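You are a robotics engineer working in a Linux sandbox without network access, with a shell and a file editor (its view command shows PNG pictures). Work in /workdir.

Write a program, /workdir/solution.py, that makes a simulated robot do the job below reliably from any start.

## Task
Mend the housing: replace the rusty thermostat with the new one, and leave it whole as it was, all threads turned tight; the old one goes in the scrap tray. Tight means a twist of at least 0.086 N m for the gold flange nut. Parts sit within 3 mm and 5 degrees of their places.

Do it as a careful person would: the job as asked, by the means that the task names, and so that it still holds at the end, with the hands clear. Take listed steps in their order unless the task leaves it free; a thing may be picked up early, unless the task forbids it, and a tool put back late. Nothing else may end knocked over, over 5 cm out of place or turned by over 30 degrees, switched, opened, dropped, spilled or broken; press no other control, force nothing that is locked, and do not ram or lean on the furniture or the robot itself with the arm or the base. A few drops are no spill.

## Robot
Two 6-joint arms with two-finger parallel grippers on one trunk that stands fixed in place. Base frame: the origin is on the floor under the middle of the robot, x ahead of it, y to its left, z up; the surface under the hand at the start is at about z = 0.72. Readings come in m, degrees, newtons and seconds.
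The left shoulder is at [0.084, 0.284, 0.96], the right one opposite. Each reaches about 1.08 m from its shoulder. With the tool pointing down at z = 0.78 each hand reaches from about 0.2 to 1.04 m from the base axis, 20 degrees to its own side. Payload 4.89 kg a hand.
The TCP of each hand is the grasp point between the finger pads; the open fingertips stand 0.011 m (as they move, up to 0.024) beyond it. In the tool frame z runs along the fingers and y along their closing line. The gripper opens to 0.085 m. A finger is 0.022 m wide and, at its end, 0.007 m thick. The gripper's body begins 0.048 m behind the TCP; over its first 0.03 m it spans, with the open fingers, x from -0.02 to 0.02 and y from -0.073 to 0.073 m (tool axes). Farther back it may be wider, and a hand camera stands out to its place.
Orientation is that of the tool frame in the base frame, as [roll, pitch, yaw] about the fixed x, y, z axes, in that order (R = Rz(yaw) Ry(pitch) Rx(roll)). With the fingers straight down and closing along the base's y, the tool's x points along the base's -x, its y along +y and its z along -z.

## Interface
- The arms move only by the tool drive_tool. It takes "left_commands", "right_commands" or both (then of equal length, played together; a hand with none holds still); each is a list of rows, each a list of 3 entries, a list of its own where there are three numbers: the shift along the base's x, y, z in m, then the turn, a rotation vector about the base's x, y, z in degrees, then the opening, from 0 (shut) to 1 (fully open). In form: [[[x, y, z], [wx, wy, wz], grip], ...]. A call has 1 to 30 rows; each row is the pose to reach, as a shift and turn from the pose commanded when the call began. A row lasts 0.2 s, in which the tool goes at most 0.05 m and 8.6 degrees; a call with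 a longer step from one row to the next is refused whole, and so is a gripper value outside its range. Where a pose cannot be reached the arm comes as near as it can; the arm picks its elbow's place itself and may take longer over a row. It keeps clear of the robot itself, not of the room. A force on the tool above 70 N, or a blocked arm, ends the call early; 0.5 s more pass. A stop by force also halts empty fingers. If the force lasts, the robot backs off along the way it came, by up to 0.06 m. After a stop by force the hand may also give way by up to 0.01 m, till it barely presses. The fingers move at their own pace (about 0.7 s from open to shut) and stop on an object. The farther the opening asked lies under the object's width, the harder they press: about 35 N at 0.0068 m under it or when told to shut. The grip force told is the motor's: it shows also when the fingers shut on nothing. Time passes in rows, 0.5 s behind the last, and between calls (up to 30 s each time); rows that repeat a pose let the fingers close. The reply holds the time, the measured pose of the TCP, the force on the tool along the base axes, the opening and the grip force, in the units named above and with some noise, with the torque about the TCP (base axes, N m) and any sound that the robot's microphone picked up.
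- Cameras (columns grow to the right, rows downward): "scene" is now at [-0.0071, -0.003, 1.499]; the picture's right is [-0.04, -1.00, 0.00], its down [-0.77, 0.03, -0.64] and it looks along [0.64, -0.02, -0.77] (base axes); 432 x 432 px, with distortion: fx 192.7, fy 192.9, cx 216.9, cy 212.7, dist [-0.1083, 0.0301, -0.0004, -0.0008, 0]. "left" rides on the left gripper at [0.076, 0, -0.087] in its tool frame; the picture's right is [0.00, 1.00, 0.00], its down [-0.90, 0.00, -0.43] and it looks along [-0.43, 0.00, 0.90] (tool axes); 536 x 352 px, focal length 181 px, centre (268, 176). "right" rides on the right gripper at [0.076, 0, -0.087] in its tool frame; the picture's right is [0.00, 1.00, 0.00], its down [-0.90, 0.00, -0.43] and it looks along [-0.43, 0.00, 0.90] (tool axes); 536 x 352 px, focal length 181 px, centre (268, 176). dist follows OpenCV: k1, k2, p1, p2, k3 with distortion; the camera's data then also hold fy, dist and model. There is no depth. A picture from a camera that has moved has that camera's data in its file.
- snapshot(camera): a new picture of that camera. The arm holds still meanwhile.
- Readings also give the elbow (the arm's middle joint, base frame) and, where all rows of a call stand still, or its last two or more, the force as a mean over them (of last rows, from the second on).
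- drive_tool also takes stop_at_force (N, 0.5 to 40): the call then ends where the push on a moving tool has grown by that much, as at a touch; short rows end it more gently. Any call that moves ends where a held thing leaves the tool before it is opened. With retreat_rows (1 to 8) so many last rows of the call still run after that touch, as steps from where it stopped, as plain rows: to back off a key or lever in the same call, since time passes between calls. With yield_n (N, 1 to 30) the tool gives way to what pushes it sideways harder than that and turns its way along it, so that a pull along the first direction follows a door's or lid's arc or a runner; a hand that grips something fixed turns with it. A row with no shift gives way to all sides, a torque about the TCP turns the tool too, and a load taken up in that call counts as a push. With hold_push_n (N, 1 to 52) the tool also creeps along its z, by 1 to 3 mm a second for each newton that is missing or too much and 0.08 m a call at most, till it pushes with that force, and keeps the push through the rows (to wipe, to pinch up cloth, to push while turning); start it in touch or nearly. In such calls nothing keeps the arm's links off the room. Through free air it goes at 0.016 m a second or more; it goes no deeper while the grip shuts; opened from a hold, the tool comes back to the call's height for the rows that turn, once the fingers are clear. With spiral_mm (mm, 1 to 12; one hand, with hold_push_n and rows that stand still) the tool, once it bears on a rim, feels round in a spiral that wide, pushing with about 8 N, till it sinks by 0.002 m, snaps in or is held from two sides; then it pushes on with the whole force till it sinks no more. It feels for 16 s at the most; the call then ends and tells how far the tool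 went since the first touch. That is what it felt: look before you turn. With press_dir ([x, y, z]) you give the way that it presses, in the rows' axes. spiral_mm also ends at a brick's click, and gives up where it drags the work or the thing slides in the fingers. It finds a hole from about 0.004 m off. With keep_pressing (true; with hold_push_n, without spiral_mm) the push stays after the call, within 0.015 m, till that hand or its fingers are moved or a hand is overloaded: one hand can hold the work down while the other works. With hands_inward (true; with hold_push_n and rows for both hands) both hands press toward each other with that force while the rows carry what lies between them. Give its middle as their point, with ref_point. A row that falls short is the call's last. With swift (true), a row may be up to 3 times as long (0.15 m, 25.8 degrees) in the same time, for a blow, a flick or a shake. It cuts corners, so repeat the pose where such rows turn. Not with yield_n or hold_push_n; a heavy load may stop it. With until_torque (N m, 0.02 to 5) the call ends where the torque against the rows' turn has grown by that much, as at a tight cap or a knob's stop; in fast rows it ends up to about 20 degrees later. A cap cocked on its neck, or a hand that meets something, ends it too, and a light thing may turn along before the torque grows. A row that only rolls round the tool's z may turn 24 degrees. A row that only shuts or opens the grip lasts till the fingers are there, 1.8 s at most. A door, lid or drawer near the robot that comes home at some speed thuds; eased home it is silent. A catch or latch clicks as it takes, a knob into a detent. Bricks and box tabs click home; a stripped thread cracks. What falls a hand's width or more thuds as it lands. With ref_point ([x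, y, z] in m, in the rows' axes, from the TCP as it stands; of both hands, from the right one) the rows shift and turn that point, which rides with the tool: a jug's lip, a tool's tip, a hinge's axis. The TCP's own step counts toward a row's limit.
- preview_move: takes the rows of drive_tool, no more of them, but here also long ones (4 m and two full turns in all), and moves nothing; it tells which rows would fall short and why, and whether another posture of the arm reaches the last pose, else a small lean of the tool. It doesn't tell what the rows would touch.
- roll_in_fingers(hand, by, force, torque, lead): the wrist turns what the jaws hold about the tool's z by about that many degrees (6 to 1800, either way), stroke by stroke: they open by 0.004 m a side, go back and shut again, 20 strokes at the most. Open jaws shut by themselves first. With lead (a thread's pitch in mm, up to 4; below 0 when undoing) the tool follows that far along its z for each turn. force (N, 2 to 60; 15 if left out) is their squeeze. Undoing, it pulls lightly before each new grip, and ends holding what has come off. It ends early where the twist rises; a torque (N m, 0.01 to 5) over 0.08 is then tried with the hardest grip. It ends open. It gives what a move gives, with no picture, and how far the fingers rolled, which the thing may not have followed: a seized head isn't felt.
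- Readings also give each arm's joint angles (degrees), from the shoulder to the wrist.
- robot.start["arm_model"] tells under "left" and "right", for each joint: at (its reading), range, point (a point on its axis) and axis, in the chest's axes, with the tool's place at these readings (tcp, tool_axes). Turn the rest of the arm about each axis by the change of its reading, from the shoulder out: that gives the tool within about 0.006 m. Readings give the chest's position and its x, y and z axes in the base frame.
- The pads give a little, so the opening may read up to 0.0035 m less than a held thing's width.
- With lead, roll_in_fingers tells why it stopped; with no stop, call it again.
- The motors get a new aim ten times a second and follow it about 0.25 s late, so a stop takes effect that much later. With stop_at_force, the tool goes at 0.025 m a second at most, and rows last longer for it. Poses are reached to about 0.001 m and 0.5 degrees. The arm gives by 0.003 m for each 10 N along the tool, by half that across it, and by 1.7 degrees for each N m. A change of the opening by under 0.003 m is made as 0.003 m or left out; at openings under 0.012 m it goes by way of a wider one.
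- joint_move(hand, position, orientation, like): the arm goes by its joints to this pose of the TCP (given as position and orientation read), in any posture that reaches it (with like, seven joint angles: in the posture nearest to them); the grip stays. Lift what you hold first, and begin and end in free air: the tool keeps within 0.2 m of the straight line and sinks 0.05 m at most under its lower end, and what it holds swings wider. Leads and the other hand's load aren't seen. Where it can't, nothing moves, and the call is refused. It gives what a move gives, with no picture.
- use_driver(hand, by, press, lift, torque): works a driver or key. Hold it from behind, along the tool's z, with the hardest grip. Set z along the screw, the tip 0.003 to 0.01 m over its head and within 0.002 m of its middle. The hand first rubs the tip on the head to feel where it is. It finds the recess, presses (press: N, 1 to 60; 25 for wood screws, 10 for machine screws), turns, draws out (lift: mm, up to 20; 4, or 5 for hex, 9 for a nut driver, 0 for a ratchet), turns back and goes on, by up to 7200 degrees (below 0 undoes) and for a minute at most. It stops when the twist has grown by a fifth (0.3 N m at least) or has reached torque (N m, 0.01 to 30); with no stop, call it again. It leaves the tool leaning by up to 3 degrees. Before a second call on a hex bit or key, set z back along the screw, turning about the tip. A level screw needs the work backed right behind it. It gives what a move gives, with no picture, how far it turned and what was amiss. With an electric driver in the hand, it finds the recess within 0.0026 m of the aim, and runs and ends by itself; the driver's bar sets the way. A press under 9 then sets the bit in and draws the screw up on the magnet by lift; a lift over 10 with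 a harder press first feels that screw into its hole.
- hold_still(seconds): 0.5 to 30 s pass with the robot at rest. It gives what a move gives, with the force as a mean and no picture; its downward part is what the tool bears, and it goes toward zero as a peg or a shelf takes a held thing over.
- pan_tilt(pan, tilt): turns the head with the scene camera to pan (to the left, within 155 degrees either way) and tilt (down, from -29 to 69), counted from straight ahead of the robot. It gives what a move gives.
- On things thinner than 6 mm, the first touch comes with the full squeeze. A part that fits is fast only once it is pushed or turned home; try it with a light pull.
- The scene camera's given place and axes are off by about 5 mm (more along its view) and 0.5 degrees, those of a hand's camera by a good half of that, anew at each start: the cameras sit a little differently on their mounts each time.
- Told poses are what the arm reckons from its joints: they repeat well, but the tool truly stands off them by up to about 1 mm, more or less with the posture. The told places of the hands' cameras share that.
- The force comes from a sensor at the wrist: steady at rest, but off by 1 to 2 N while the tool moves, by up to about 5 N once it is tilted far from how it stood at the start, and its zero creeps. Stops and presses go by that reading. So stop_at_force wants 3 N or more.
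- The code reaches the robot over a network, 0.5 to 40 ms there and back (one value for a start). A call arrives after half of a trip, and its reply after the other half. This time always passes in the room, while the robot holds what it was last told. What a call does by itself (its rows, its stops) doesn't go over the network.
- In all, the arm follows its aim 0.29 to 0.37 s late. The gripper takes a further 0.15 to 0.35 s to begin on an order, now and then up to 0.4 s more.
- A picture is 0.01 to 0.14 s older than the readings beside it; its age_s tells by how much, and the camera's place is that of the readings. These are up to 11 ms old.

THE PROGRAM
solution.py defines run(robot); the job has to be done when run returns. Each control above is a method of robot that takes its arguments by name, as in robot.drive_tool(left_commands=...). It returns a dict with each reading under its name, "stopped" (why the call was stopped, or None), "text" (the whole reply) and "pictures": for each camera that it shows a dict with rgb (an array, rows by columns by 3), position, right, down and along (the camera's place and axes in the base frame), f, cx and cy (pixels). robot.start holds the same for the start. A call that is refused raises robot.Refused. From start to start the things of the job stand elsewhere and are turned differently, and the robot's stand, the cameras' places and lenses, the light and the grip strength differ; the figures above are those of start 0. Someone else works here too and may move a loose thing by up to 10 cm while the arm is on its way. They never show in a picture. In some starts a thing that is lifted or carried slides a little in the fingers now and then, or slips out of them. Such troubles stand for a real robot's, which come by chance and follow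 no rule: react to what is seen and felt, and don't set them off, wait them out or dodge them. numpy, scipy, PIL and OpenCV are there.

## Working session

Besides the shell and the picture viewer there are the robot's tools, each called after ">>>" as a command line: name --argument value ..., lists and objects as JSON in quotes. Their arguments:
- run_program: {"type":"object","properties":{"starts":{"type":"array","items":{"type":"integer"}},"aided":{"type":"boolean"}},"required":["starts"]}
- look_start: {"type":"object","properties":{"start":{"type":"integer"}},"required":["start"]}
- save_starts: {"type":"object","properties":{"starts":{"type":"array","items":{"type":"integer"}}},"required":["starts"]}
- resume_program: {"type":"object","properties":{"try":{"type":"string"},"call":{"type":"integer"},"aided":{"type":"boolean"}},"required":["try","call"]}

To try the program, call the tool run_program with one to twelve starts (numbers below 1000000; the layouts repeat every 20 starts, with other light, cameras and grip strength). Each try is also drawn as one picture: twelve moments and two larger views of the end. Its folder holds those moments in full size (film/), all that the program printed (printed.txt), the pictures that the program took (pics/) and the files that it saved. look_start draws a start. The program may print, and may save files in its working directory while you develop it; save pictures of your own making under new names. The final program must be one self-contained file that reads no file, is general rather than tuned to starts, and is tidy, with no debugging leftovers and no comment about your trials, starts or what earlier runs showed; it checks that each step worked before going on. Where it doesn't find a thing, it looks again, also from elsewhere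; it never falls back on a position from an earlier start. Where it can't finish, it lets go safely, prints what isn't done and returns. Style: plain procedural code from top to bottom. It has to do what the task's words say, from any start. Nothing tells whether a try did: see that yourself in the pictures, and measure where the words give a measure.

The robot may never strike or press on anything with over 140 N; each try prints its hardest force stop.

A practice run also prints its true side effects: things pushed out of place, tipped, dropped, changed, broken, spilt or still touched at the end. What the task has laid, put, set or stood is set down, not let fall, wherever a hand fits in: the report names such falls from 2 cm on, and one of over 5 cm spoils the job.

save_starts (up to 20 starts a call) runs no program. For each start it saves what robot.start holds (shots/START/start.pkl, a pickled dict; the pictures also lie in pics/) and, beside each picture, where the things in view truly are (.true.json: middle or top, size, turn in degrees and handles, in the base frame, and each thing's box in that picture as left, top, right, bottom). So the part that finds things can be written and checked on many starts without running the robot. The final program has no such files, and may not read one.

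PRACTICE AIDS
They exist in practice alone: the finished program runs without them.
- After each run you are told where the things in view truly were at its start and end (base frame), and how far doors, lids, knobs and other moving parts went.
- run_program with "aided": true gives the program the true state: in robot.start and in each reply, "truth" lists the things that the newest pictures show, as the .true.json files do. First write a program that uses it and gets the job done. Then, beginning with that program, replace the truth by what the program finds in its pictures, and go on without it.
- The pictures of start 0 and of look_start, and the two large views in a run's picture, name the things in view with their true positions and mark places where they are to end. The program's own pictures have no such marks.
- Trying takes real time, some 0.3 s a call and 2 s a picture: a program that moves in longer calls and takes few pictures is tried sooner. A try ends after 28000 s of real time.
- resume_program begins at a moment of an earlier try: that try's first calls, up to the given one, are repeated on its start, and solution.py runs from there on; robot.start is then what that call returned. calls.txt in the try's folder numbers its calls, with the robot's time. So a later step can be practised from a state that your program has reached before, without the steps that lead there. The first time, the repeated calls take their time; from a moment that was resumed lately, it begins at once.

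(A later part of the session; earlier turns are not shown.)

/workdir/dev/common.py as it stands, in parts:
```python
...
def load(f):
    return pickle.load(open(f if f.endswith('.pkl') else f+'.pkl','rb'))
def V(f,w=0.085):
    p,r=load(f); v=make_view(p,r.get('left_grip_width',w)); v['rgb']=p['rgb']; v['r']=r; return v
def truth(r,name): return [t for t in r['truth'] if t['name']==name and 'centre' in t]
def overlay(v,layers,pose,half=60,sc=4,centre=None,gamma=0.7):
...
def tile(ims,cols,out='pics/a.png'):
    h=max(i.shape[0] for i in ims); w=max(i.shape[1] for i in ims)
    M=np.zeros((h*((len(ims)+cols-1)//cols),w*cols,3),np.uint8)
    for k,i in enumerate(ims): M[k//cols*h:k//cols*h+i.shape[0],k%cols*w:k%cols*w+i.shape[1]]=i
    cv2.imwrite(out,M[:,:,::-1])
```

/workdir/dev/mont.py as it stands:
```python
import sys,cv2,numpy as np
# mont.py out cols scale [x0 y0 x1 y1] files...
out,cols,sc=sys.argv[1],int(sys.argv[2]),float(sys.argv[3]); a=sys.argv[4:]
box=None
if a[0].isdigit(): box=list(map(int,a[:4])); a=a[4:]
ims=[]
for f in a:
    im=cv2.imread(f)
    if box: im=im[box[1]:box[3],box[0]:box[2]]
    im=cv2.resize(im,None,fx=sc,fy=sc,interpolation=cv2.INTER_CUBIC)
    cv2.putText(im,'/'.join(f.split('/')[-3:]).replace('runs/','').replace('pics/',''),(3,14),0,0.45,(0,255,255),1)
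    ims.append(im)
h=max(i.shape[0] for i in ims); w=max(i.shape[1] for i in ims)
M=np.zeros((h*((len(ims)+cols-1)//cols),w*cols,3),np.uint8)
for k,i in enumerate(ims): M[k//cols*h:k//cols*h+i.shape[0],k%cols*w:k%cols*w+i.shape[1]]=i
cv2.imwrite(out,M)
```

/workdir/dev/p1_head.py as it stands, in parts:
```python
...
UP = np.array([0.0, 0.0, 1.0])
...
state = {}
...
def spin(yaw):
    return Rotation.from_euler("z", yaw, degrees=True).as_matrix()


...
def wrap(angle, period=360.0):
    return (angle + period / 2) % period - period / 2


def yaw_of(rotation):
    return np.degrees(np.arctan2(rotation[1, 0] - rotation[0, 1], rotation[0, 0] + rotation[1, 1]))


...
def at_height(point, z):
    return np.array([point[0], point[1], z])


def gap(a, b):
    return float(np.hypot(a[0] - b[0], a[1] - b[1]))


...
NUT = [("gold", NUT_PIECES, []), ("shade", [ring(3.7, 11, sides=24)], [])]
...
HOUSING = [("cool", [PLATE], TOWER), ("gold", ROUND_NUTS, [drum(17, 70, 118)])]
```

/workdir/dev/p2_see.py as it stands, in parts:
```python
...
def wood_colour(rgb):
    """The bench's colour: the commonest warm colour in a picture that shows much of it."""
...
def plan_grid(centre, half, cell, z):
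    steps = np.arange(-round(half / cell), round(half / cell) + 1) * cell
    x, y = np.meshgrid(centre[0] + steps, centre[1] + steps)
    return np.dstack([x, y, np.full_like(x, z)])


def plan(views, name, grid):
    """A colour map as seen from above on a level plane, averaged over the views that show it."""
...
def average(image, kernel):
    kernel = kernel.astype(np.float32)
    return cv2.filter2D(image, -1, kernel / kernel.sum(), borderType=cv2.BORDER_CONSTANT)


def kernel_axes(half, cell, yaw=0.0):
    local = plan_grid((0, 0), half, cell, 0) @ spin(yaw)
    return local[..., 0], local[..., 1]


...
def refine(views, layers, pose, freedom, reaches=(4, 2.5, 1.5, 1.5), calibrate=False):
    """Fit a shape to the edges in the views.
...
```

View /workdir/pics/a.png

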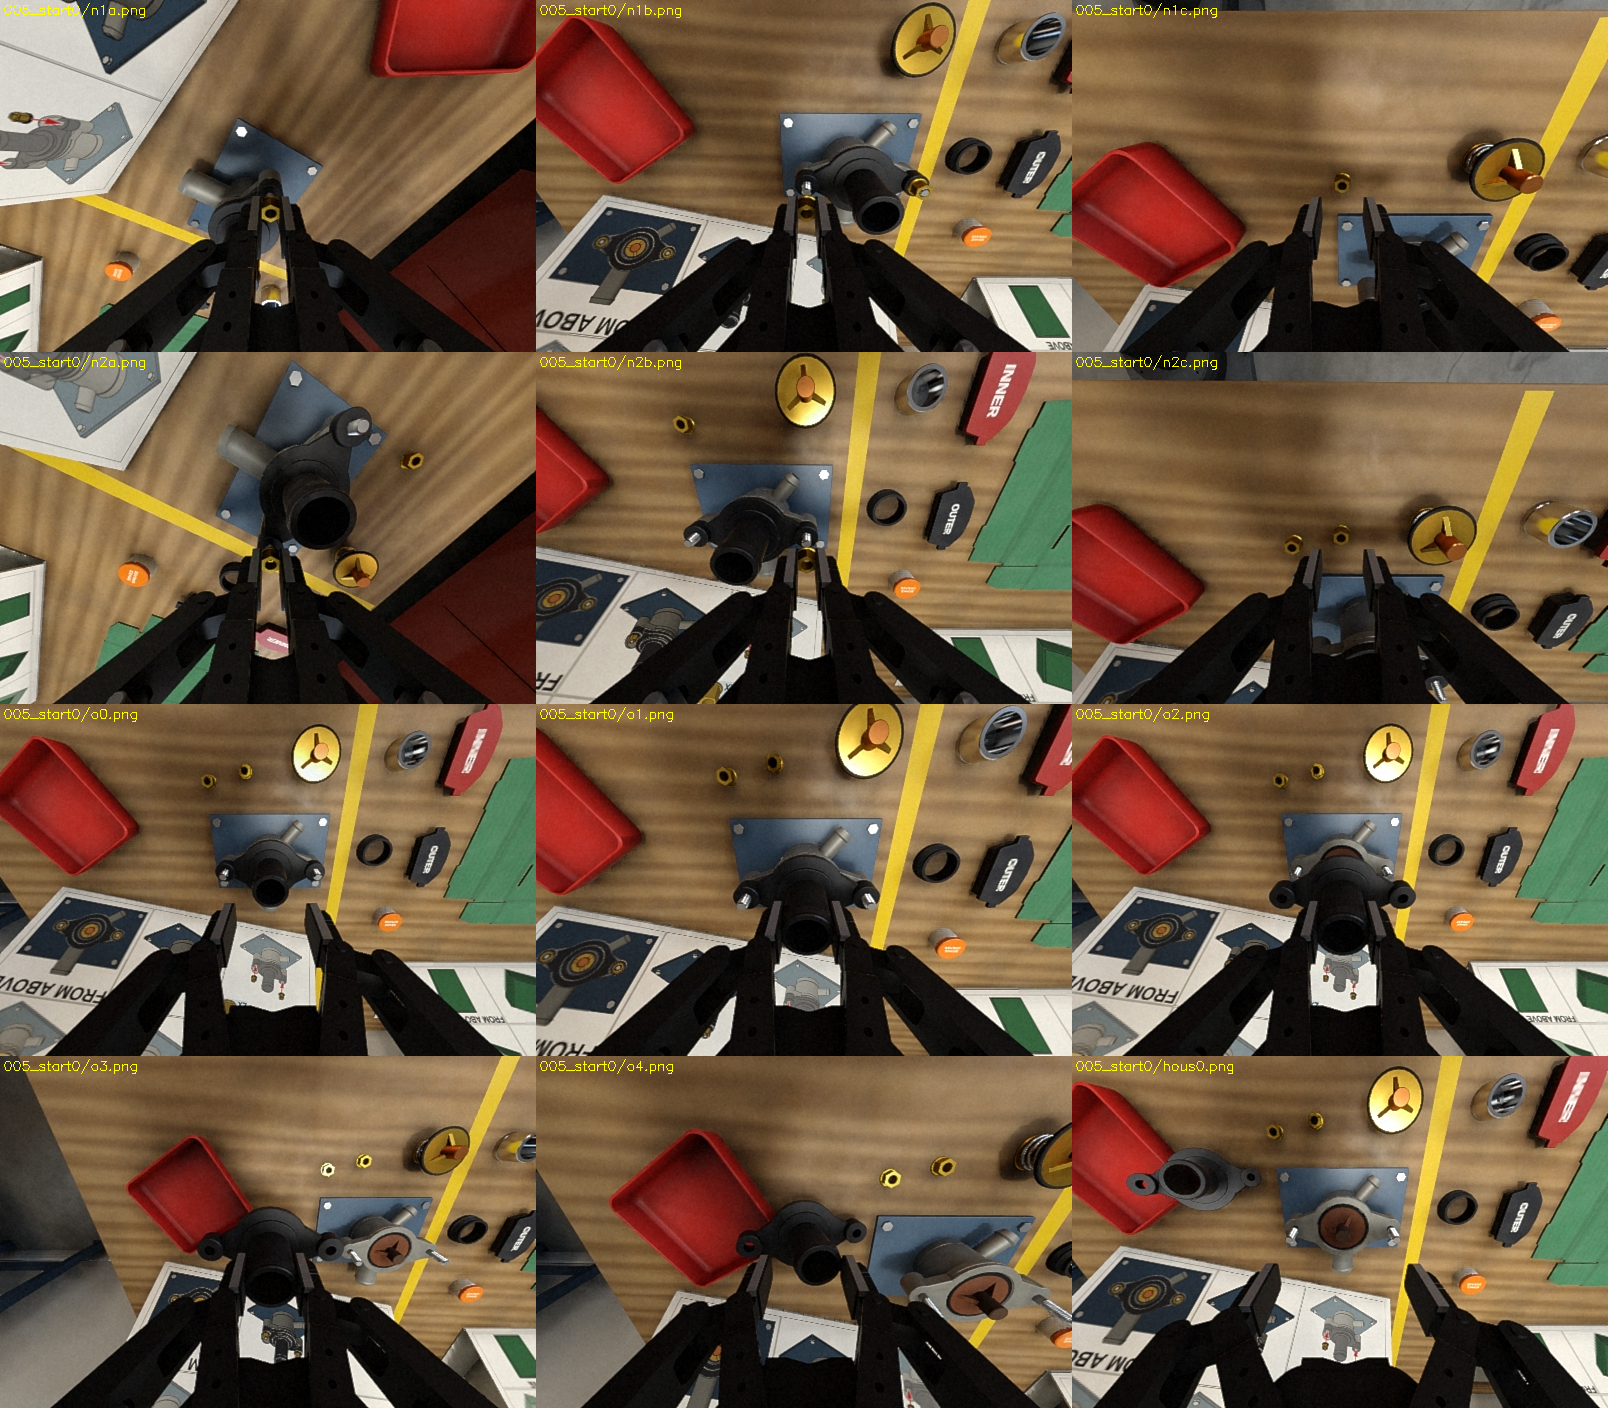

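```bash
cd /workdir; python3 dev/mont.py pics/b.png 3 1 runs/006_start{1,2,3,4,5,6}/{ov0,ov1}.png && echo ok; cat dev/e5.py
```

```text
ok
def find(name):
    return [np.array(t['centre']) for t in S['truth'] if t['name']==name and 'centre' in t]
def run(robot):
    init(robot)
    move([0.40,-0.42,1.12],h='right')
    p,R=cam_pose([0.62,0.0,0.72],0.40,-45,15); move(p,R); snap('ov0')
    H=find('coolant outlet')[0]; T=find('new thermostat')
    p,R=cam_pose([H[0]-0.08,H[1]-0.08,0.72],0.33,-45,10); move(p,R); snap('ov1'); T=T or find('new thermostat')
    for i,yaw in enumerate((-135,-45,45)):
        p,R=cam_pose([H[0],H[1],0.79],0.19,yaw,25.5); move(p,R); snap(f'h{i}')
    p,R=cam_pose(T[0]+[0,0,0.005],0.21,0,25.5); move(p,R); snap('t0')
    move(p-[0,0,0.03]); p,R=cam_pose(T[0]+[0,0,0.005],0.19,-90,25.5); move(p,R); snap('t1')
```

View /workdir/pics/b.png

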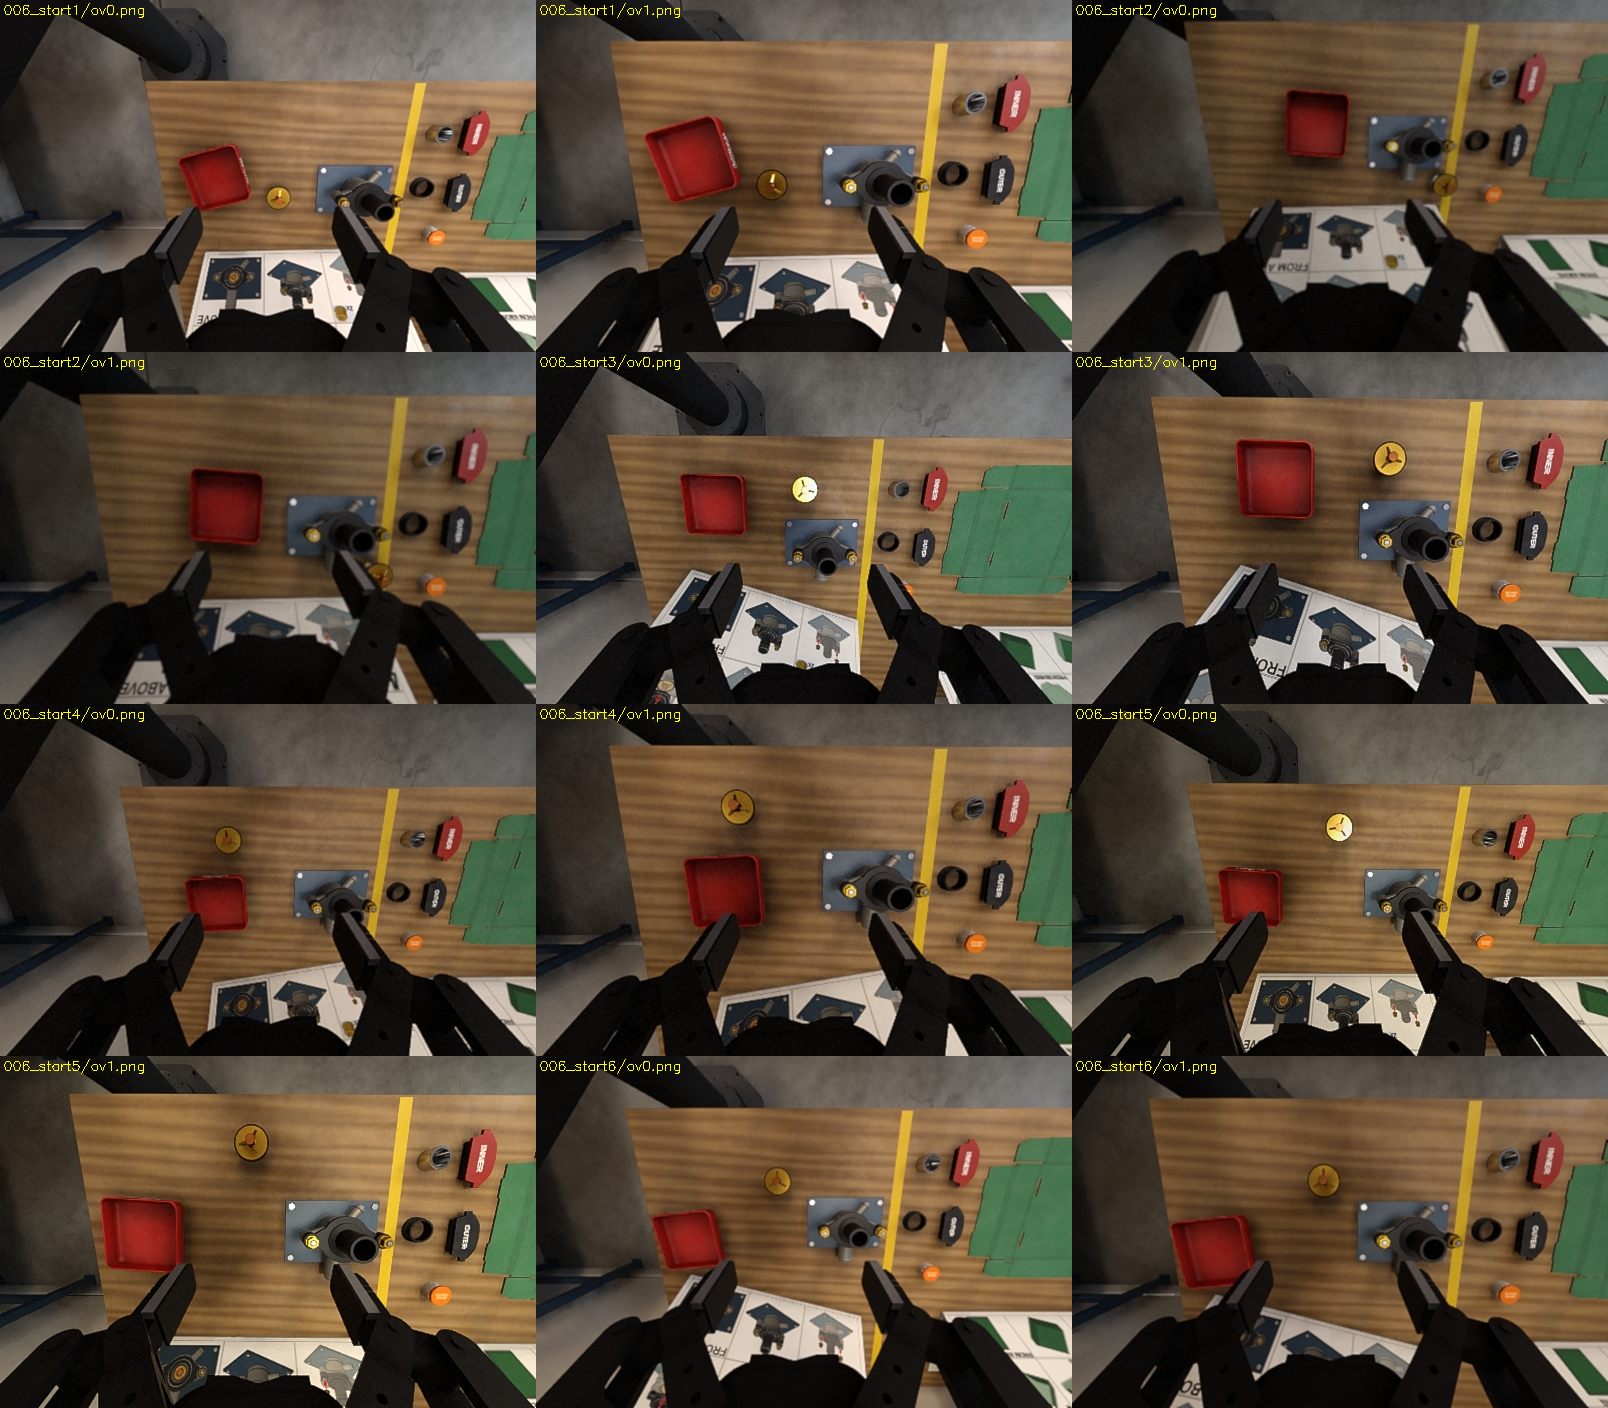

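```bash
cd /workdir; cat dev/e6.py; cut -c1-260 runs/007_start0/printed.txt | head -90
```

```text
def run(robot):
    init(robot)
    N=np.array([0.7037,0.0420]); u=np.array([1,1])/2**.5; v=np.array([1,-1])/2**.5
    for off in (0*u,0.0008*u,0.0015*u,0.0025*u,0.001*v,0.002*v,0*u):
        move([*(N+off),0.838],down(-45),hold=1); show('above %s'%off)
        move([*(N+off),0.822],step=0.002,stop_at_force=4); show('  touch')
        move(S['left'][0]+[0,0,-0.001],hold=2); show('  push')
        snap(); tr(['nut'])
        move(S['left'][0]+[0,0,0.012])
    move([*N,0.836],down(75),turn=24)
    move([*N,0.822],step=0.002,stop_at_force=4); show('  touch')
    z=S['left'][0][2]-0.001
    move([*N,z])
    for k in range(14):
        if k<8:
            move(R=down(-165),turn=24); show('turned %d'%k)
        else:
            for j in range(8):
                move(R=down(75-30*(j+1)),turn=8,hold=2,until_torque=0.3); show('  slow %d %d'%(k,j))
                if S['r']['stopped']: break
            if S['r']['stopped']: break
        z-=0.00125*240/360
        rows=path(w=0.022)
        rows+=path(R=down(75),turn=24,frm=rows[-1])
        rows+=path([*N,max(z,0.8212)],frm=rows[-1])
        rows+=path(w=0,frm=rows[-1])
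        drive(rows)
    snap(); tr(['nut'])
    for j in range(10):
        move(R=down(yaw_of(S['left'][1])-4),turn=2,hold=2); show('  more')
    snap(); tr(['nut'])
above [0. 0.] t 92.3 p [0.7035, 0.0417, 0.8383] e [-0.2, -0.3, 0.3] o [179.9, 0.1, 134.8] F [-0.4, 0.0, 0.4] T [-0.01, -0.06, 0.02] w 0.0128 g 35.3  
  touch t 94.3 p [0.7039, 0.0422, 0.8283] e [0.0, 0.0, 0.0] o [179.8, 0.0, 134.8] F [-0.3, 0.4, 0.6] T [-0.01, -0.08, 0.04] w 0.0128 g 34.5 STOP stopped in row 7 (left hand): the force on the tool changed  
  push t 95.5 p [0.7039, 0.0422, 0.8283] e [0.0, 0.0, 1.0] o [179.8, 0.1, 134.8] F [-0.6, 0.6, 3.1] T [-0.03, -0.07, 0.02] w 0.0128 g 34.3  
    T gold flange nut [0.774, 0.112, 0.799] [0.017, 0.017, 0.011] -135.0 0 [0.794, 0.805]
    T gold flange nut [0.704, 0.042, 0.807] [0.017, 0.017, 0.011] -15.0 0 [0.801, 0.812]
above [0.00056569 0.00056569] t 97.7 p [0.7045, 0.042, 0.8383] e [0.2, -0.6, 0.3] o [-179.9, -0.1, 134.8] F [0.1, -0.4, 0.1] T [0.05, 0.01, 0.01] w 0.0128 g 34.8  
  touch t 99.6 p [0.704, 0.0421, 0.8285] e [0.0, 0.0, 0.0] o [-179.9, -0.2, 134.8] F [-1.2, 0.1, 0.4] T [0.03, -0.1, 0.04] w 0.0128 g 35.1 STOP stopped in row 7 (left hand): the force on the tool changed  
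  push t 100.8 p [0.704, 0.0421, 0.8285] e [0.0, 0.0, 1.0] o [-179.9, -0.1, 134.8] F [-1.2, 0.2, 2.8] T [0.02, -0.12, 0.05] w 0.0128 g 34.5  
    T gold flange nut [0.774, 0.112, 0.799] [0.017, 0.017, 0.011] -135.0 0 [0.794, 0.805]
    T gold flange nut [0.704, 0.042, 0.807] [0.017, 0.017, 0.011] -15.0 0 [0.801, 0.812]
above [0.00106066 0.00106066] t 102.8 p [0.7048, 0.0431, 0.8384] e [0.0, 0.0, 0.4] o [-179.9, -0.1, 134.8] F [-0.3, 0.2, 0.0] T [-0.02, -0.06, 0.0] w 0.0128 g 34.9  
  touch t 104.5 p [0.7043, 0.0423, 0.8295] e [0.0, 0.0, 0.0] o [-179.8, -0.1, 134.8] F [-2.0, -1.3, -1.0] T [0.01, 0.06, 0.01] w 0.0128 g 34.2 STOP stopped in row 6 (left hand): the force on the tool changed  
  push t 105.8 p [0.7051, 0.0426, 0.8315] e [0.8, 0.3, 3.0] o [-179.8, 0.0, 135.3] F [-0.5, -0.7, 1.9] T [0.0, 0.0, 0.0] w 0.0128 g 34.5  
    T gold flange nut [0.774, 0.112, 0.799] [0.017, 0.017, 0.011] -135.0 0 [0.794, 0.805]
    T gold flange nut [0.704, 0.042, 0.81] [0.017, 0.017, 0.011] -15.0 0 [0.805, 0.816]
above [0.00176777 0.00176777] t 107.8 p [0.7062, 0.0443, 0.8406] e [0.7, 0.5, 2.6] o [179.9, 0.3, 135.3] F [-0.1, -0.1, 0.0] T [0.01, -0.02, 0.01] w 0.0128 g 34.9  
  touch t 109.5 p [0.7064, 0.0442, 0.8331] e [0.0, 0.0, 0.0] o [179.9, 0.3, 135.3] F [-0.2, 0.2, 1.0] T [-0.03, -0.04, 0.02] w 0.0128 g 35.2 STOP stopped in row 6 (left hand): the force on the tool changed  
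  push t 110.7 p [0.7064, 0.0442, 0.833] e [0.0, 0.0, 0.9] o [179.9, 0.3, 135.3] F [0.0, 0.3, 2.8] T [-0.02, 0.02, 0.02] w 0.0128 g 34.5  
    T gold flange nut [0.774, 0.112, 0.799] [0.017, 0.017, 0.011] -135.0 0 [0.794, 0.805]
    T gold flange nut [0.706, 0.044, 0.812] [0.017, 0.017, 0.011] -15.0 1 [0.806, 0.817]
above [ 0.00070711 -0.00070711] t 112.7 p [0.7038, 0.0416, 0.8385] e [-0.6, 0.3, 0.5] o [-179.8, -0.1, 135.3] F [-0.3, -0.1, 0.4] T [0.01, -0.03, 0.02] w 0.0128 g 34.5  
  touch t 114.6 p [0.704, 0.0421, 0.8285] e [0.0, 0.0, 0.0] o [-179.8, -0.1, 135.3] F [-0.5, 0.3, 0.3] T [0.0, -0.03, 0.02] w 0.0128 g 34.8 STOP stopped in row 7 (left hand): the force on the tool changed  
  push t 115.8 p [0.704, 0.0421, 0.8285] e [0.0, 0.0, 1.0] o [-179.8, -0.1, 135.3] F [-0.6, 0.3, 2.7] T [0.0, -0.05, 0.03] w 0.0128 g 34.5  
    T gold flange nut [0.774, 0.112, 0.799] [0.017, 0.017, 0.011] -135.0 0 [0.794, 0.805]
    T gold flange nut [0.704, 0.042, 0.807] [0.017, 0.017, 0.011] -15.0 0 [0.801, 0.812]
above [ 0.00141421 -0.00141421] t 117.9 p [0.7056, 0.04, 0.8379] e [0.5, -0.6, -0.1] o [-179.8, -0.1, 134.8] F [-0.2, 0.0, 0.0] T [-0.01, -0.04, 0.01] w 0.0128 g 34.6  
  touch t 119.4 p [0.7055, 0.04, 0.8331] e [0.0, 0.0, 0.0] o [-179.8, -0.1, 134.8] F [-0.1, 0.1, 0.8] T [-0.02, 0.0, 0.03] w 0.0128 g 34.3 STOP stopped in row 5 (left hand): the force on the tool changed  
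  push t 120.7 p [0.7055, 0.04, 0.8331] e [0.0, 0.0, 1.0] o [-179.8, -0.1, 134.8] F [0.0, 0.3, 2.7] T [-0.02, 0.01, 0.02] w 0.0128 g 34.9  
    T gold flange nut [0.774, 0.112, 0.799] [0.017, 0.017, 0.011] -135.0 0 [0.794, 0.805]
    T gold flange nut [0.705, 0.04, 0.811] [0.017, 0.017, 0.011] -15.0 0 [0.806, 0.817]
above [0. 0.] t 122.6 p [0.7033, 0.0422, 0.8384] e [-0.4, 0.2, 0.4] o [179.9, 0.3, 134.8] F [-0.4, -0.1, -0.1] T [-0.01, -0.04, 0.01] w 0.0128 g 35.2  
  touch t 124.5 p [0.7037, 0.0423, 0.8289] e [0.0, 0.0, 0.0] o [179.9, 0.3, 134.8] F [0.1, 0.1, 0.9] T [-0.01, -0.04, 0.02] w 0.0128 g 34.9 STOP stopped in row 7 (left hand): the force on the tool changed  
  push t 125.7 p [0.7037, 0.0423, 0.8289] e [0.0, 0.0, 1.0] o [179.9, 0.3, 134.8] F [-0.2, 0.5, 3.0] T [-0.02, -0.01, 0.02] w 0.0128 g 35.0  
    T gold flange nut [0.774, 0.112, 0.799] [0.017, 0.017, 0.011] -135.0 0 [0.794, 0.805]
    T gold flange nut [0.704, 0.042, 0.807] [0.017, 0.017, 0.011] -15.0 0 [0.801, 0.812]
  touch t 130.3 p [0.7039, 0.0423, 0.8291] e [0.0, 0.0, 0.0] o [-180.0, -0.1, -104.7] F [-0.3, 0.6, 0.4] T [-0.03, -0.03, 0.02] w 0.0128 g 34.6 STOP stopped in row 6 (left hand): the force on the tool changed  
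turned 0 t 134.2 p [0.7035, 0.0421, 0.8283] e [-0.2, 0.1, 0.2] o [180.0, 0.0, 14.8] F [-0.7, 3.8, 0.6] T [-0.05, -0.06, 0.03] w 0.0128 g 34.7  
turned 1 t 141.3 p [0.7039, 0.0424, 0.8267] e [0.2, 0.4, -0.6] o [179.9, -0.3, 14.4] F [3.2, 2.2, -0.2] T [0.16, -0.08, 0.0] w 0.0128 g 35.0  
turned 2 t 149.1 p [0.7047, 0.0426, 0.8257] e [1.0, 0.6, -0.7] o [179.9, -0.3, 14.8] F [2.9, 0.9, 0.1] T [-0.02, -0.11, 0.02] w 0.0128 g 34.4  
turned 3 t 156.2 p [0.7039, 0.0424, 0.8248] e [0.2, 0.4, -0.8] o [179.9, -0.5, 14.7] F [3.8, 1.6, 0.1] T [0.02, -0.08, 0.04] w 0.0128 g 35.0  
turned 4 t 164.1 p [0.7045, 0.0424, 0.8241] e [0.8, 0.4, -0.7] o [179.9, -0.3, 14.6] F [2.6, 2.5, 0.0] T [-0.05, -0.24, 0.02] w 0.0128 g 34.5  
turned 5 t 171.2 p [0.7044, 0.0424, 0.8233] e [0.7, 0.4, -0.6] o [179.9, -0.4, 14.7] F [3.2, 2.0, 0.3] T [0.01, -0.08, 0.02] w 0.0128 g 34.5  
turned 6 t 179.2 p [0.7046, 0.0428, 0.8223] e [0.9, 0.8, -0.8] o [179.7, -0.4, 14.5] F [3.0, 2.0, 0.0] T [-0.11, -0.1, 0.01] w 0.0128 g 34.7  
turned 7 t 186.7 p [0.7043, 0.0425, 0.8214] e [0.6, 0.5, -0.9] o [179.8, -0.4, 14.9] F [3.6, 1.7, 0.9] T [-0.13, -0.14, 0.02] w 0.0128 g 35.1  
  slow 8 0 t 193.5 p [0.703, 0.0415, 0.8221] e [-0.7, -0.5, 0.7] o [179.8, -0.1, -135.1] F [-0.8, 1.0, 0.7] T [-0.06, -0.03, -0.01] w 0.0128 g 35.1  
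  slow 8 1 t 195.3 p [0.7028, 0.0419, 0.8216] e [-0.9, -0.1, 0.2] o [179.8, -0.2, -165.3] F [-3.9, 1.6, 0.7] T [-0.05, -0.01, 0.04] w 0.0128 g 34.5  
  slow 8 2 t 197.2 p [0.7028, 0.0424, 0.8215] e [-0.9, 0.4, 0.1] o [179.7, -0.2, 164.5] F [-3.5, 3.5, 1.1] T [0.04, 0.09, 0.04] w 0.0128 g 34.9  
  slow 8 3 t 199.0 p [0.703, 0.0429, 0.8215] e [-0.7, 0.9, 0.1] o [179.7, -0.2, 134.7] F [-0.2, 3.3, 0.3] T [0.01, 0.02, 0.04] w 0.0128 g 35.0  
  slow 8 4 t 200.9 p [0.7035, 0.0431, 0.8214] e [-0.2, 1.1, -0.0] o [179.8, -0.3, 104.5] F [-0.5, 5.8, 1.0] T [0.12, 0.01, 0.02] w 0.0128 g 34.5  
  slow 8 5 t 202.8 p [0.7039, 0.0431, 0.8214] e [0.2, 1.1, -0.0] o [179.9, -0.3, 74.5] F [-0.8, 5.6, 1.0] T [0.13, -0.07, 0.03] w 0.0128 g 34.4  
  slow 8 6 t 204.6 p [0.7043, 0.0428, 0.8213] e [0.6, 0.8, -0.1] o [179.7, -0.4, 44.7] F [2.9, 5.5, 0.4] T [0.07, -0.05, 0.04] w 0.0128 g 35.2  
  slow 8 7 t 206.5 p [0.7045, 0.0425, 0.8212] e [0.8, 0.5, -0.2] o [179.8, -0.5, 14.7] F [2.5, 3.1, 0.5] T [-0.06, -0.06, 0.05] w 0.0128 g 34.7  
  slow 9 0 t 212.5 p [0.7031, 0.0412, 0.8217] e [0.0, 0.0, 0.0] o [179.8, -0.2, -128.6] F [-0.1, 0.1, 0.3] T [-0.03, -0.04, -0.09] w 0.0132 g 34.3 STOP stopped in row 4 (left hand): the torque grew by the amount  
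    T gold flange nut [0.704, 0.042, 0.799] [0.017, 0.017, 0.011] 82.0 0 [0.794, 0.805]
  more t 214.2 p [0.7029, 0.0413, 0.8215] e [-0.2, 0.1, -0.2] o [-179.9, 0.1, -132.0] F [0.2, -0.8, -0.3] T [-0.02, -0.02, 0.26] w 0.0132 g 35.2  
  more t 215.7 p [0.7028, 0.0414, 0.8215] e [-0.3, 0.2, -0.2] o [-179.9, 0.1, -136.0] F [-0.3, 0.7, 1.6] T [0.06, -0.03, 0.24] w 0.0136 g 35.2  
  more t 217.1 p [0.7028, 0.0414, 0.8214] e [-0.3, 0.2, -0.3] o [-179.9, 0.1, -139.9] F [-0.3, 0.7, 0.8] T [-0.14, -0.11, 0.2] w 0.014 g 34.8  
  more t 218.6 p [0.7027, 0.0415, 0.8214] e [-0.4, 0.3, -0.3] o [-179.9, 0.1, -144.0] F [-0.6, 0.5, 0.5] T [-0.12, -0.01, 0.23] w 0.0144 g 34.8  
  more t 220.0 p [0.7027, 0.0415, 0.8214] e [-0.4, 0.3, -0.3] o [-179.9, 0.1, -147.8] F [-1.0, 0.6, 0.8] T [-0.03, -0.06, 0.23] w 0.0144 g 34.5  
  more t 221.5 p [0.7026, 0.0416, 0.8214] e [-0.5, 0.4, -0.3] o [180.0, 0.1, -152.1] F [-1.0, 0.7, 0.5] T [-0.1, -0.09, 0.19] w 0.0148 g 34.8  
  more t 222.9 p [0.7029, 0.0417, 0.8214] e [-0.2, 0.5, -0.3] o [179.9, 0.0, -156.0] F [-0.7, -0.1, 1.0] T [-0.05, -0.06, 0.2] w 0.0148 g 35.2  
  more t 224.4 p [0.7026, 0.0416, 0.8214] e [-0.5, 0.4, -0.3] o [179.8, 0.0, -160.1] F [-1.3, 0.6, 0.9] T [-0.03, 0.01, 0.14] w 0.0148 g 35.1  
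  more t 226.0 p [0.7029, 0.0418, 0.8214] e [-0.2, 0.6, -0.3] o [179.7, 0.2, -164.0] F [-0.8, 2.7, 0.9] T [0.02, 0.08, 0.11] w 0.0148 g 34.9  
  more t 227.4 p [0.7024, 0.0418, 0.8214] e [-0.7, 0.6, -0.3] o [179.8, 0.1, -168.2] F [-1.3, 2.4, 0.1] T [0.0, -0.09, 0.05] w 0.0148 g 34.6  
    T gold flange nut [0.704, 0.042, 0.799] [0.017, 0.017, 0.011] 78.0 0 [0.794, 0.805]
```

```bash
cd /workdir; cut -c1-230 runs/005_start0/printed.txt | sed -n '1,14p;20,40p' ; grep -n "put\|outlet t\|^lift" runs/005_start0/printed.txt | cut -c1-260
```

```text
at t 11.7 p [0.7036, 0.0409, 0.8212] e [-0.0, -0.7, 0.0] o [-179.9, -0.1, 15.1] F [-0.5, -0.1, 0.2] T [0.02, -0.07, 0.02] w 0.0244 g 0.1  
grip t 12.9 p [0.7032, 0.0422, 0.8211] e [-0.4, 0.6, -0.1] o [-179.8, 0.0, 15.1] F [-2.3, 2.9, 1.4] T [0.03, -0.05, 0.02] w 0.0128 g 35.4  
turned t 15.6 p [0.704, 0.0425, 0.822] e [0.4, 0.9, 0.8] o [179.9, 0.1, -104.9] F [-1.6, 3.4, 2.4] T [0.05, -0.11, 0.0] w 0.0128 g 34.1  
grip t 20.8 p [0.7036, 0.0421, 0.8224] e [-0.0, 0.5, 0.4] o [-179.9, 0.2, 15.1] F [-1.8, 3.0, 0.8] T [0.02, -0.07, 0.01] w 0.0128 g 34.6  
turned t 23.4 p [0.704, 0.0422, 0.8231] e [0.4, 0.6, 1.1] o [179.8, 0.3, -105.0] F [-1.4, 3.6, 2.9] T [0.03, -0.04, -0.01] w 0.0128 g 35.0  
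grip t 28.5 p [0.7036, 0.0421, 0.8236] e [-0.0, 0.5, 0.7] o [-179.7, 0.0, 15.2] F [-1.4, 2.2, 0.4] T [0.14, -0.05, 0.01] w 0.0128 g 35.0  
turned t 31.2 p [0.7043, 0.0424, 0.8239] e [0.7, 0.8, 1.0] o [179.8, 0.1, -105.2] F [-1.7, 2.9, 2.2] T [0.17, 0.0, -0.01] w 0.0128 g 35.0  
grip t 36.5 p [0.7034, 0.0421, 0.824] e [-0.2, 0.5, 0.3] o [-179.8, 0.1, 14.9] F [-1.2, 2.0, 0.1] T [0.16, 0.04, 0.02] w 0.0128 g 35.2  
turned t 39.2 p [0.7039, 0.0425, 0.8246] e [0.3, 0.9, 0.9] o [179.8, 0.2, -104.9] F [-1.2, 3.2, 3.1] T [0.05, 0.03, 0.0] w 0.0128 g 34.9  
grip t 44.3 p [0.7036, 0.0419, 0.825] e [-0.0, 0.3, 0.5] o [-179.6, 0.0, 15.0] F [-1.3, 2.3, 0.6] T [0.08, -0.03, 0.01] w 0.0128 g 34.7  
turned t 47.0 p [0.7037, 0.0424, 0.8256] e [0.1, 0.8, 1.1] o [179.8, 0.0, -105.1] F [-1.5, 3.0, 2.1] T [0.09, -0.04, -0.01] w 0.0128 g 34.8  
grip t 52.1 p [0.7037, 0.0419, 0.8256] e [0.1, 0.3, 0.2] o [-179.8, 0.0, 15.0] F [-1.5, 2.6, 0.0] T [0.09, 0.01, 0.03] w 0.0128 g 34.7  
turned t 54.8 p [0.7038, 0.0423, 0.8264] e [0.2, 0.7, 1.0] o [179.8, 0.1, -104.8] F [-1.3, 2.8, 2.9] T [0.13, 0.0, -0.02] w 0.0128 g 34.8  
grip t 60.1 p [0.7037, 0.0422, 0.8258] e [0.1, 0.6, -0.4] o [-179.8, 0.1, 14.9] F [-1.5, 2.6, 0.9] T [0.07, -0.03, 0.01] w 0.0128 g 34.8  
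pull t 79.2 p [0.7038, 0.0422, 0.8279] e [0.2, 0.6, -3.3] o [179.8, 0.1, -104.9] F [0.9, 2.6, -5.7] T [-0.02, -0.16, -0.01] w 0.0128 g 34.3  
grip t 84.8 p [0.7037, 0.0423, 0.8281] e [0.1, 0.7, -0.6] o [179.9, 0.2, 15.1] F [-0.9, 2.7, -0.2] T [0.01, 0.0, 0.01] w 0.0128 g 34.8  
turned t 87.5 p [0.7037, 0.0419, 0.8282] e [0.1, 0.3, -0.5] o [179.8, 0.1, -105.1] F [-0.2, 0.7, -0.3] T [-0.1, -0.04, 0.02] w 0.0128 g 35.0  
pull t 88.5 p [0.7037, 0.042, 0.8313] e [0.1, 0.4, -0.7] o [179.8, 0.1, -105.2] F [-0.4, -0.6, -0.4] T [0.09, -0.07, 0.01] w 0.0128 g 34.5  
strokes 10
    T gold flange nut [0.703, 0.041, 0.81] [0.017, 0.017, 0.011] 105.0 0 [0.805, 0.816]
    T gold flange nut [0.774, 0.112, 0.799] [0.017, 0.017, 0.011] -135.0 0 [0.794, 0.805]
    T gold flange nut [0.703, 0.041, 0.829] [0.017, 0.017, 0.011] -15.0 0 [0.823, 0.834]
put t 95.4 p [0.62, 0.0899, 0.7466] e [0.0, 0.0, 0.0] o [179.9, -0.1, 134.9] F [-0.5, -0.2, 0.9] T [0.03, -0.06, 0.01] w 0.0128 g 34.9 STOP stopped in row 4 (left hand): the force on the tool changed  
    T new thermostat [0.692, 0.193, 0.745] [0.052, 0.052, 0.051] 22.0 0 [0.72, 0.771]
    T coolant outlet [0.739, 0.077, 0.809] [0.122, 0.068, 0.058] -135.0 0 [0.78, 0.838]
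    T gold flange nut [0.62, 0.09, 0.725] [0.017, 0.017, 0.011] -15.0 0 [0.72, 0.731]
at t 104.5 p [0.7748, 0.112, 0.8212] e [0.4, -0.4, 0.0] o [-179.8, 0.1, 15.2] F [0.2, -0.3, 0.5] T [0.04, 0.04, 0.02] w 0.024 g 0.0  
grip t 105.9 p [0.7746, 0.1128, 0.8214] e [0.2, 0.4, 0.2] o [-179.6, 0.2, 15.2] F [-1.3, 2.3, 0.6] T [0.12, 0.0, 0.02] w 0.0128 g 35.0  
turned t 108.6 p [0.7745, 0.1127, 0.8223] e [0.1, 0.3, 1.1] o [179.8, 0.2, -104.8] F [-0.1, 0.6, 2.6] T [0.01, 0.02, 0.0] w 0.0128 g 34.6  
grip t 113.3 p [0.7746, 0.1128, 0.8222] e [0.2, 0.4, 0.2] o [-179.8, 0.3, 15.0] F [-1.0, 1.9, 0.5] T [0.04, -0.07, 0.0] w 0.0128 g 35.2  
turned t 116.0 p [0.7742, 0.1131, 0.8229] e [-0.2, 0.7, 0.9] o [179.9, 0.1, -104.9] F [-0.7, 3.9, 1.9] T [-0.01, 0.03, 0.0] w 0.0128 g 34.8  
grip t 121.1 p [0.7742, 0.1131, 0.8231] e [-0.2, 0.7, 0.2] o [-179.8, 0.2, 15.1] F [-0.5, 1.5, 0.1] T [-0.01, 0.0, 0.0] w 0.0128 g 34.4  
turned t 123.8 p [0.7745, 0.1132, 0.824] e [0.1, 0.8, 1.1] o [179.8, 0.2, -104.8] F [-1.0, 3.4, 2.7] T [0.0, 0.0, -0.01] w 0.0128 g 34.9  
grip t 129.1 p [0.774, 0.1128, 0.824] e [-0.4, 0.4, 0.3] o [-179.9, 0.1, 15.0] F [-1.1, 2.4, 0.5] T [0.06, 0.02, 0.0] w 0.0128 g 34.7  
turned t 131.8 p [0.7746, 0.1131, 0.8248] e [0.2, 0.7, 1.1] o [179.8, 0.3, -104.7] F [-1.0, 3.1, 2.8] T [0.0, -0.02, -0.01] w 0.0128 g 34.7  
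28:put t 95.4 p [0.62, 0.0899, 0.7466] e [0.0, 0.0, 0.0] o [179.9, -0.1, 134.9] F [-0.5, -0.2, 0.9] T [0.03, -0.06, 0.01] w 0.0128 g 34.9 STOP stopped in row 4 (left hand): the force on the tool changed  
60:put t 190.7 p [0.6449, 0.1296, 0.747] e [0.0, 0.0, 0.0] o [-180.0, 0.1, 135.4] F [-0.1, 0.4, 1.4] T [-0.07, 0.01, 0.03] w 0.0128 g 34.5 STOP stopped in row 4 (left hand): the force on the tool changed  
65:outlet t 199.2 p [0.7393, 0.0776, 0.8346] e [0.3, 0.6, -0.4] o [-180.0, 0.2, 134.9] F [0.2, 0.1, 0.9] T [-0.02, 0.06, 0.0] w 0.0328 g 34.5  
66:lift t 200.7 p [0.7391, 0.0775, 0.84] e [0.1, 0.5, 0.0] o [-180.0, 0.2, 134.9] F [-0.2, 0.1, -0.4] T [-0.04, -0.04, 0.02] w 0.0328 g 34.8  
67:lifted t 202.3 p [0.7389, 0.0778, 0.89] e [-0.1, 0.8, 0.0] o [-180.0, 0.1, 134.9] F [0.1, 0.1, -0.4] T [-0.02, 0.02, 0.01] w 0.0328 g 35.1  
73:put t 207.4 p [0.6028, -0.0016, 0.7891] e [0.0, 0.0, 0.0] o [-178.8, 0.7, 134.9] F [-0.3, 0.0, -0.5] T [0.0, -0.04, 0.03] w 0.0328 g 35.2 STOP stopped in row 4 (left hand): the force on the tool changed  
```

```bash
cd /workdir; cat > dev/t5.py <<'E'
from common import *
def annulus(cell, low, high):
    radius = np.hypot(*kernel_axes(high + cell, cell))
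    return (radius >= low) & (radius <= high)
def score_thermostat(views, grid, cell):
    disc = grid + 0.031 * UP
    brass = plan(views, "gold", disc) * (1 - plan(views, "copper", disc))
    dark = plan(views, "dark", disc)
    pin = plan(views, "copper", grid + 0.049 * UP)
    face = average(brass, annulus(cell, 0.012, 0.022)) - average(brass, annulus(cell, 0.028, 0.036))
    rim = average(dark, annulus(cell, 0.0235, 0.027))
    return np.clip(face,0,1), rim, average(pin, annulus(cell, 0, 0.005))
for s in range(1,13):
    d=f'runs/006_start{s}/'
    state.update(mount=np.zeros(6),bench=0.72,wood=wood_colour(load(d+'ov0')[0]['rgb']))
    ov=[V(d+'ov1')]; hv=[V(d+f'h{i}') for i in range(3)]; tv=[V(d+'t0'),V(d+'t1')]
    Ht=np.array(truth(ov[0]['r'],'coolant outlet')[0]['centre']); T=truth(tv[0]['r'],'new thermostat')[0]
    H,_=refine(ov+hv,HOUSING,(at_height(Ht,.72),spin(45)),[10,10,0,0,0,5],(7,5,3,2,1.5,1.5),True)
    pickle.dump((H,state['mount']),open(d+'cal.pk','wb'))
    out=''
    for v in [V(d+'ov0')]+ov+tv:
        g=plan_grid(Ht,0.4,0.002,0.72); a,b,c=score_thermostat([v],g,0.002)
        sc=a*(0.3+b)*(0.3+c)
        near=np.hypot(*(g[...,:2]-T['centre'][:2]).transpose(2,0,1))<0.02
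        i=np.unravel_index(np.argmax(sc*near),sc.shape); j=np.unravel_index(np.argmax(sc*~near),sc.shape)
        out+=' | %.2f(%.2f %.2f %.2f) e%.0f o%.2f'%(sc[i],a[i],b[i],c[i],gap(g[i],T['centre'])*1000,sc[j])
    print(s,out)
E
python3 dev/t5.py
```

```text
1  | 0.34(0.81 0.26 0.44) e1 o0.07 | 0.61(0.61 0.54 0.90) e1 o0.05 | 0.43(0.83 0.37 0.47) e1 o0.11 | 0.61(0.67 0.53 0.79) e1 o0.07
2  | 0.25(0.56 0.18 0.61) e4 o0.07 | 0.13(0.43 0.14 0.39) e1 o0.07 | 0.42(0.59 0.42 0.70) e3 o0.07 | 0.44(0.50 0.51 0.78) e3 o0.09
3  | 0.06(0.43 0.14 0.00) e6 o0.05 | 0.35(0.74 0.26 0.55) e4 o0.05 | 0.50(0.86 0.37 0.58) e1 o0.08 | 0.71(0.65 0.62 0.89) e1 o0.04
4  | 0.55(0.81 0.41 0.66) e1 o0.06 | 0.45(0.86 0.32 0.55) e1 o0.06 | 0.30(0.64 0.23 0.57) e5 o0.03 | 0.70(0.72 0.56 0.83) e1 o0.03
5  | 0.04(0.36 0.11 0.00) e8 o0.05 | 0.60(0.81 0.46 0.67) e1 o0.05 | 0.38(0.76 0.31 0.53) e3 o0.04 | 0.62(0.56 0.61 0.93) e1 o0.07
6  | 0.48(0.85 0.35 0.57) e2 o0.05 | 0.50(0.87 0.37 0.57) e1 o0.06 | 0.39(0.83 0.27 0.51) e2 o0.06 | 0.66(0.66 0.55 0.86) e1 o0.05
7  | 0.25(0.68 0.17 0.48) e7 o0.06 | 0.27(0.68 0.19 0.50) e7 o0.05 | 0.53(0.82 0.37 0.66) e1 o0.08 | 0.61(0.54 0.61 0.92) e1 o0.05
8  | 0.41(0.77 0.36 0.51) e0 o0.05 | 0.46(0.79 0.39 0.55) e0 o0.05 | 0.38(0.82 0.29 0.48) e2 o0.06 | 0.61(0.71 0.48 0.80) e0 o0.04
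9  | 0.53(0.83 0.40 0.62) e1 o0.06 | 0.64(0.65 0.56 0.85) e1 o0.06 | 0.39(0.81 0.26 0.57) e4 o0.10 | 0.65(0.74 0.47 0.84) e2 o0.07
10  | 0.50(0.86 0.27 0.71) e1 o0.06 | 0.30(0.64 0.20 0.63) e5 o0.06 | 0.61(0.83 0.44 0.69) e1 o0.08 | 0.61(0.52 0.64 0.97) e1 o0.06
11  | 0.14(0.40 0.30 0.29) e9 o0.07 | 0.69(0.68 0.59 0.84) e1 o0.05 | 0.44(0.87 0.35 0.48) e1 o0.09 | 0.68(0.71 0.51 0.87) e1 o0.05
12  | 0.37(0.85 0.35 0.37) e2 o0.07 | 0.69(0.64 0.63 0.85) e0 o0.06 | 0.51(0.86 0.47 0.46) e0 o0.12 | 0.68(0.67 0.60 0.82) e2 o0.05
```

```bash
cd /workdir; cat > dev/t6.py <<'E'
from common import *
def annulus(cell, low, high):
    radius = np.hypot(*kernel_axes(high + cell, cell))
    return (radius >= low) & (radius <= high)
def score_nut(views, grid, cell):
    body = grid + 0.007 * UP
    brass = plan(views, "gold", body) * (1 - plan(views, "copper", body))
    hole = plan(views, "dark", grid + 0.010 * UP)
    return average(brass, annulus(cell, 0.004, 0.008)), average(brass, annulus(cell, 0.012, 0.02)), average(hole, annulus(cell, 0, 0.0025))
d='runs/005_start0/'
state.update(mount=np.zeros(6),bench=0.72,wood=wood_colour(load(d+'hous0')[0]['rgb']))
print(state['wood'])
ims=[]
for f,w in (('n1c',.03),('n2a',.013),('n2b',.013),('n2c',.03),('o0',.05),('o1',.033),('o3',.033),('o4',.05),('hous0',.085),('hous1',.085),('hous2',.085),('hous3',.085)):
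    v=V(d+f,w); N=[t for t in truth(v['r'],'gold flange nut') if t['foot_top_z'][0]<0.73]
    g=plan_grid([0.65,0.1],0.3,0.001,0.72); a,b,c=score_nut([v],g,0.001); sc=np.clip(a-2*b,0,1)*(0.5+c)
    far=np.ones(sc.shape,bool); out=f
    for T in N:
        near=np.hypot(*(g[...,:2]-T['centre'][:2]).transpose(2,0,1))<0.015; far&=~near
        i=np.unravel_index(np.argmax(sc*near),sc.shape)
        P,sup=refine([v],NUT,(g[i],spin(T['yaw'])),[3,3,0,0,0,10])
        out+=' | %.2f(%.2f %.2f %.2f) e%.1f -> %s yaw %.0f sup %.2f'%(sc[i],a[i],b[i],c[i],gap(g[i],T['centre'])*1000,(P[0]-T['centre'])[:2]*1000,wrap(yaw_of(P[1])-T['yaw'],60),sup)
        ims.append(overlay(v,NUT,P,half=20,sc=5))
    j=np.unravel_index(np.argmax(sc*far),sc.shape)
    print(out,'other %.2f'%sc[j],g[j])
tile(ims,7)
E
python3 dev/t6.py
```

```text
[134.78 103.89  67.89]
n1c | 0.55(0.73 0.16 0.85) e4.1 -> [2.74 0.14] yaw 3 sup 0.73 other 0.28 [0.77 0.26 0.72]
n2a | 0.77(0.72 0.08 0.90) e3.6 -> [-0.46  2.87] yaw -2 sup 0.61 other 0.62 [0.79 0.18 0.72]
n2b | 0.67(0.78 0.15 0.87) e3.0 -> [3.91 0.71] yaw -3 sup 0.59 other 0.38 [0.82 0.07 0.72]
n2c | 0.45(0.73 0.20 0.85) e4.0 -> [2.98 0.27] yaw 3 sup 0.70 | 0.23(0.47 0.15 0.88) e2.2 -> [2.65 0.65] yaw -2 sup 0.58 other 0.37 [0.77 0.27 0.72]
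o0 | 0.90(0.82 0.08 0.87) e4.0 -> [3.37 0.16] yaw 1 sup 0.61 | 0.63(0.78 0.16 0.91) e4.0 -> [ 2.76 -0.8 ] yaw 2 sup 0.70 other 0.28 [0.71 0.26 0.72]
o1 | 0.69(0.66 0.10 0.98) e3.2 -> [3.41 0.64] yaw -2 sup 0.88 | 0.69(0.79 0.15 0.92) e3.0 -> [ 3.28 -0.32] yaw -0 sup 0.73 other 0.28 [0.72 0.25 0.72]
o3 | 0.83(0.74 0.01 0.65) e3.0 -> [4.02 0.6 ] yaw 1 sup 0.58 | 0.39(0.40 0.00 0.47) e3.0 -> [ 2.86 -0.53] yaw 1 sup 0.77 other 0.31 [0.77 0.27 0.72]
o4 | 0.90(0.76 0.02 0.74) e3.2 -> [2.19 0.26] yaw -4 sup 0.85 | 0.80(0.67 0.00 0.70) e3.0 -> [ 2.35 -0.07] yaw 2 sup 0.63 other 0.43 [0.88 0.08 0.72]
hous0 | 0.82(0.72 0.08 0.94) e3.2 -> [3.5  1.08] yaw 0 sup 0.72 | 0.66(0.73 0.14 0.93) e4.0 -> [3.56 0.32] yaw 0 sup 0.71 other 0.28 [0.71 0.25 0.72]
hous1 | 0.93(0.80 0.02 0.73) e4.1 -> [2.26 2.05] yaw 2 sup 0.70 | 0.87(0.76 0.01 0.68) e4.1 -> [4.16 0.43] yaw 1 sup 0.71 other 0.26 [0.68 0.29 0.72]
hous2 | 0.59(0.64 0.12 0.98) e3.2 -> [3.11 0.09] yaw -3 sup 0.64 | 0.79(0.81 0.08 0.73) e3.2 -> [ 3.57 -0.01] yaw -0 sup 0.84 other 0.29 [0.94 0.02 0.72]
hous3 | 0.97(0.78 0.02 0.81) e4.0 -> [-0.13  3.21] yaw 1 sup 0.52 | 1.00(0.86 0.05 0.82) e4.0 -> [0.2  3.11] yaw 1 sup 0.50 other 0.25 [0.76 0.21 0.72]
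```

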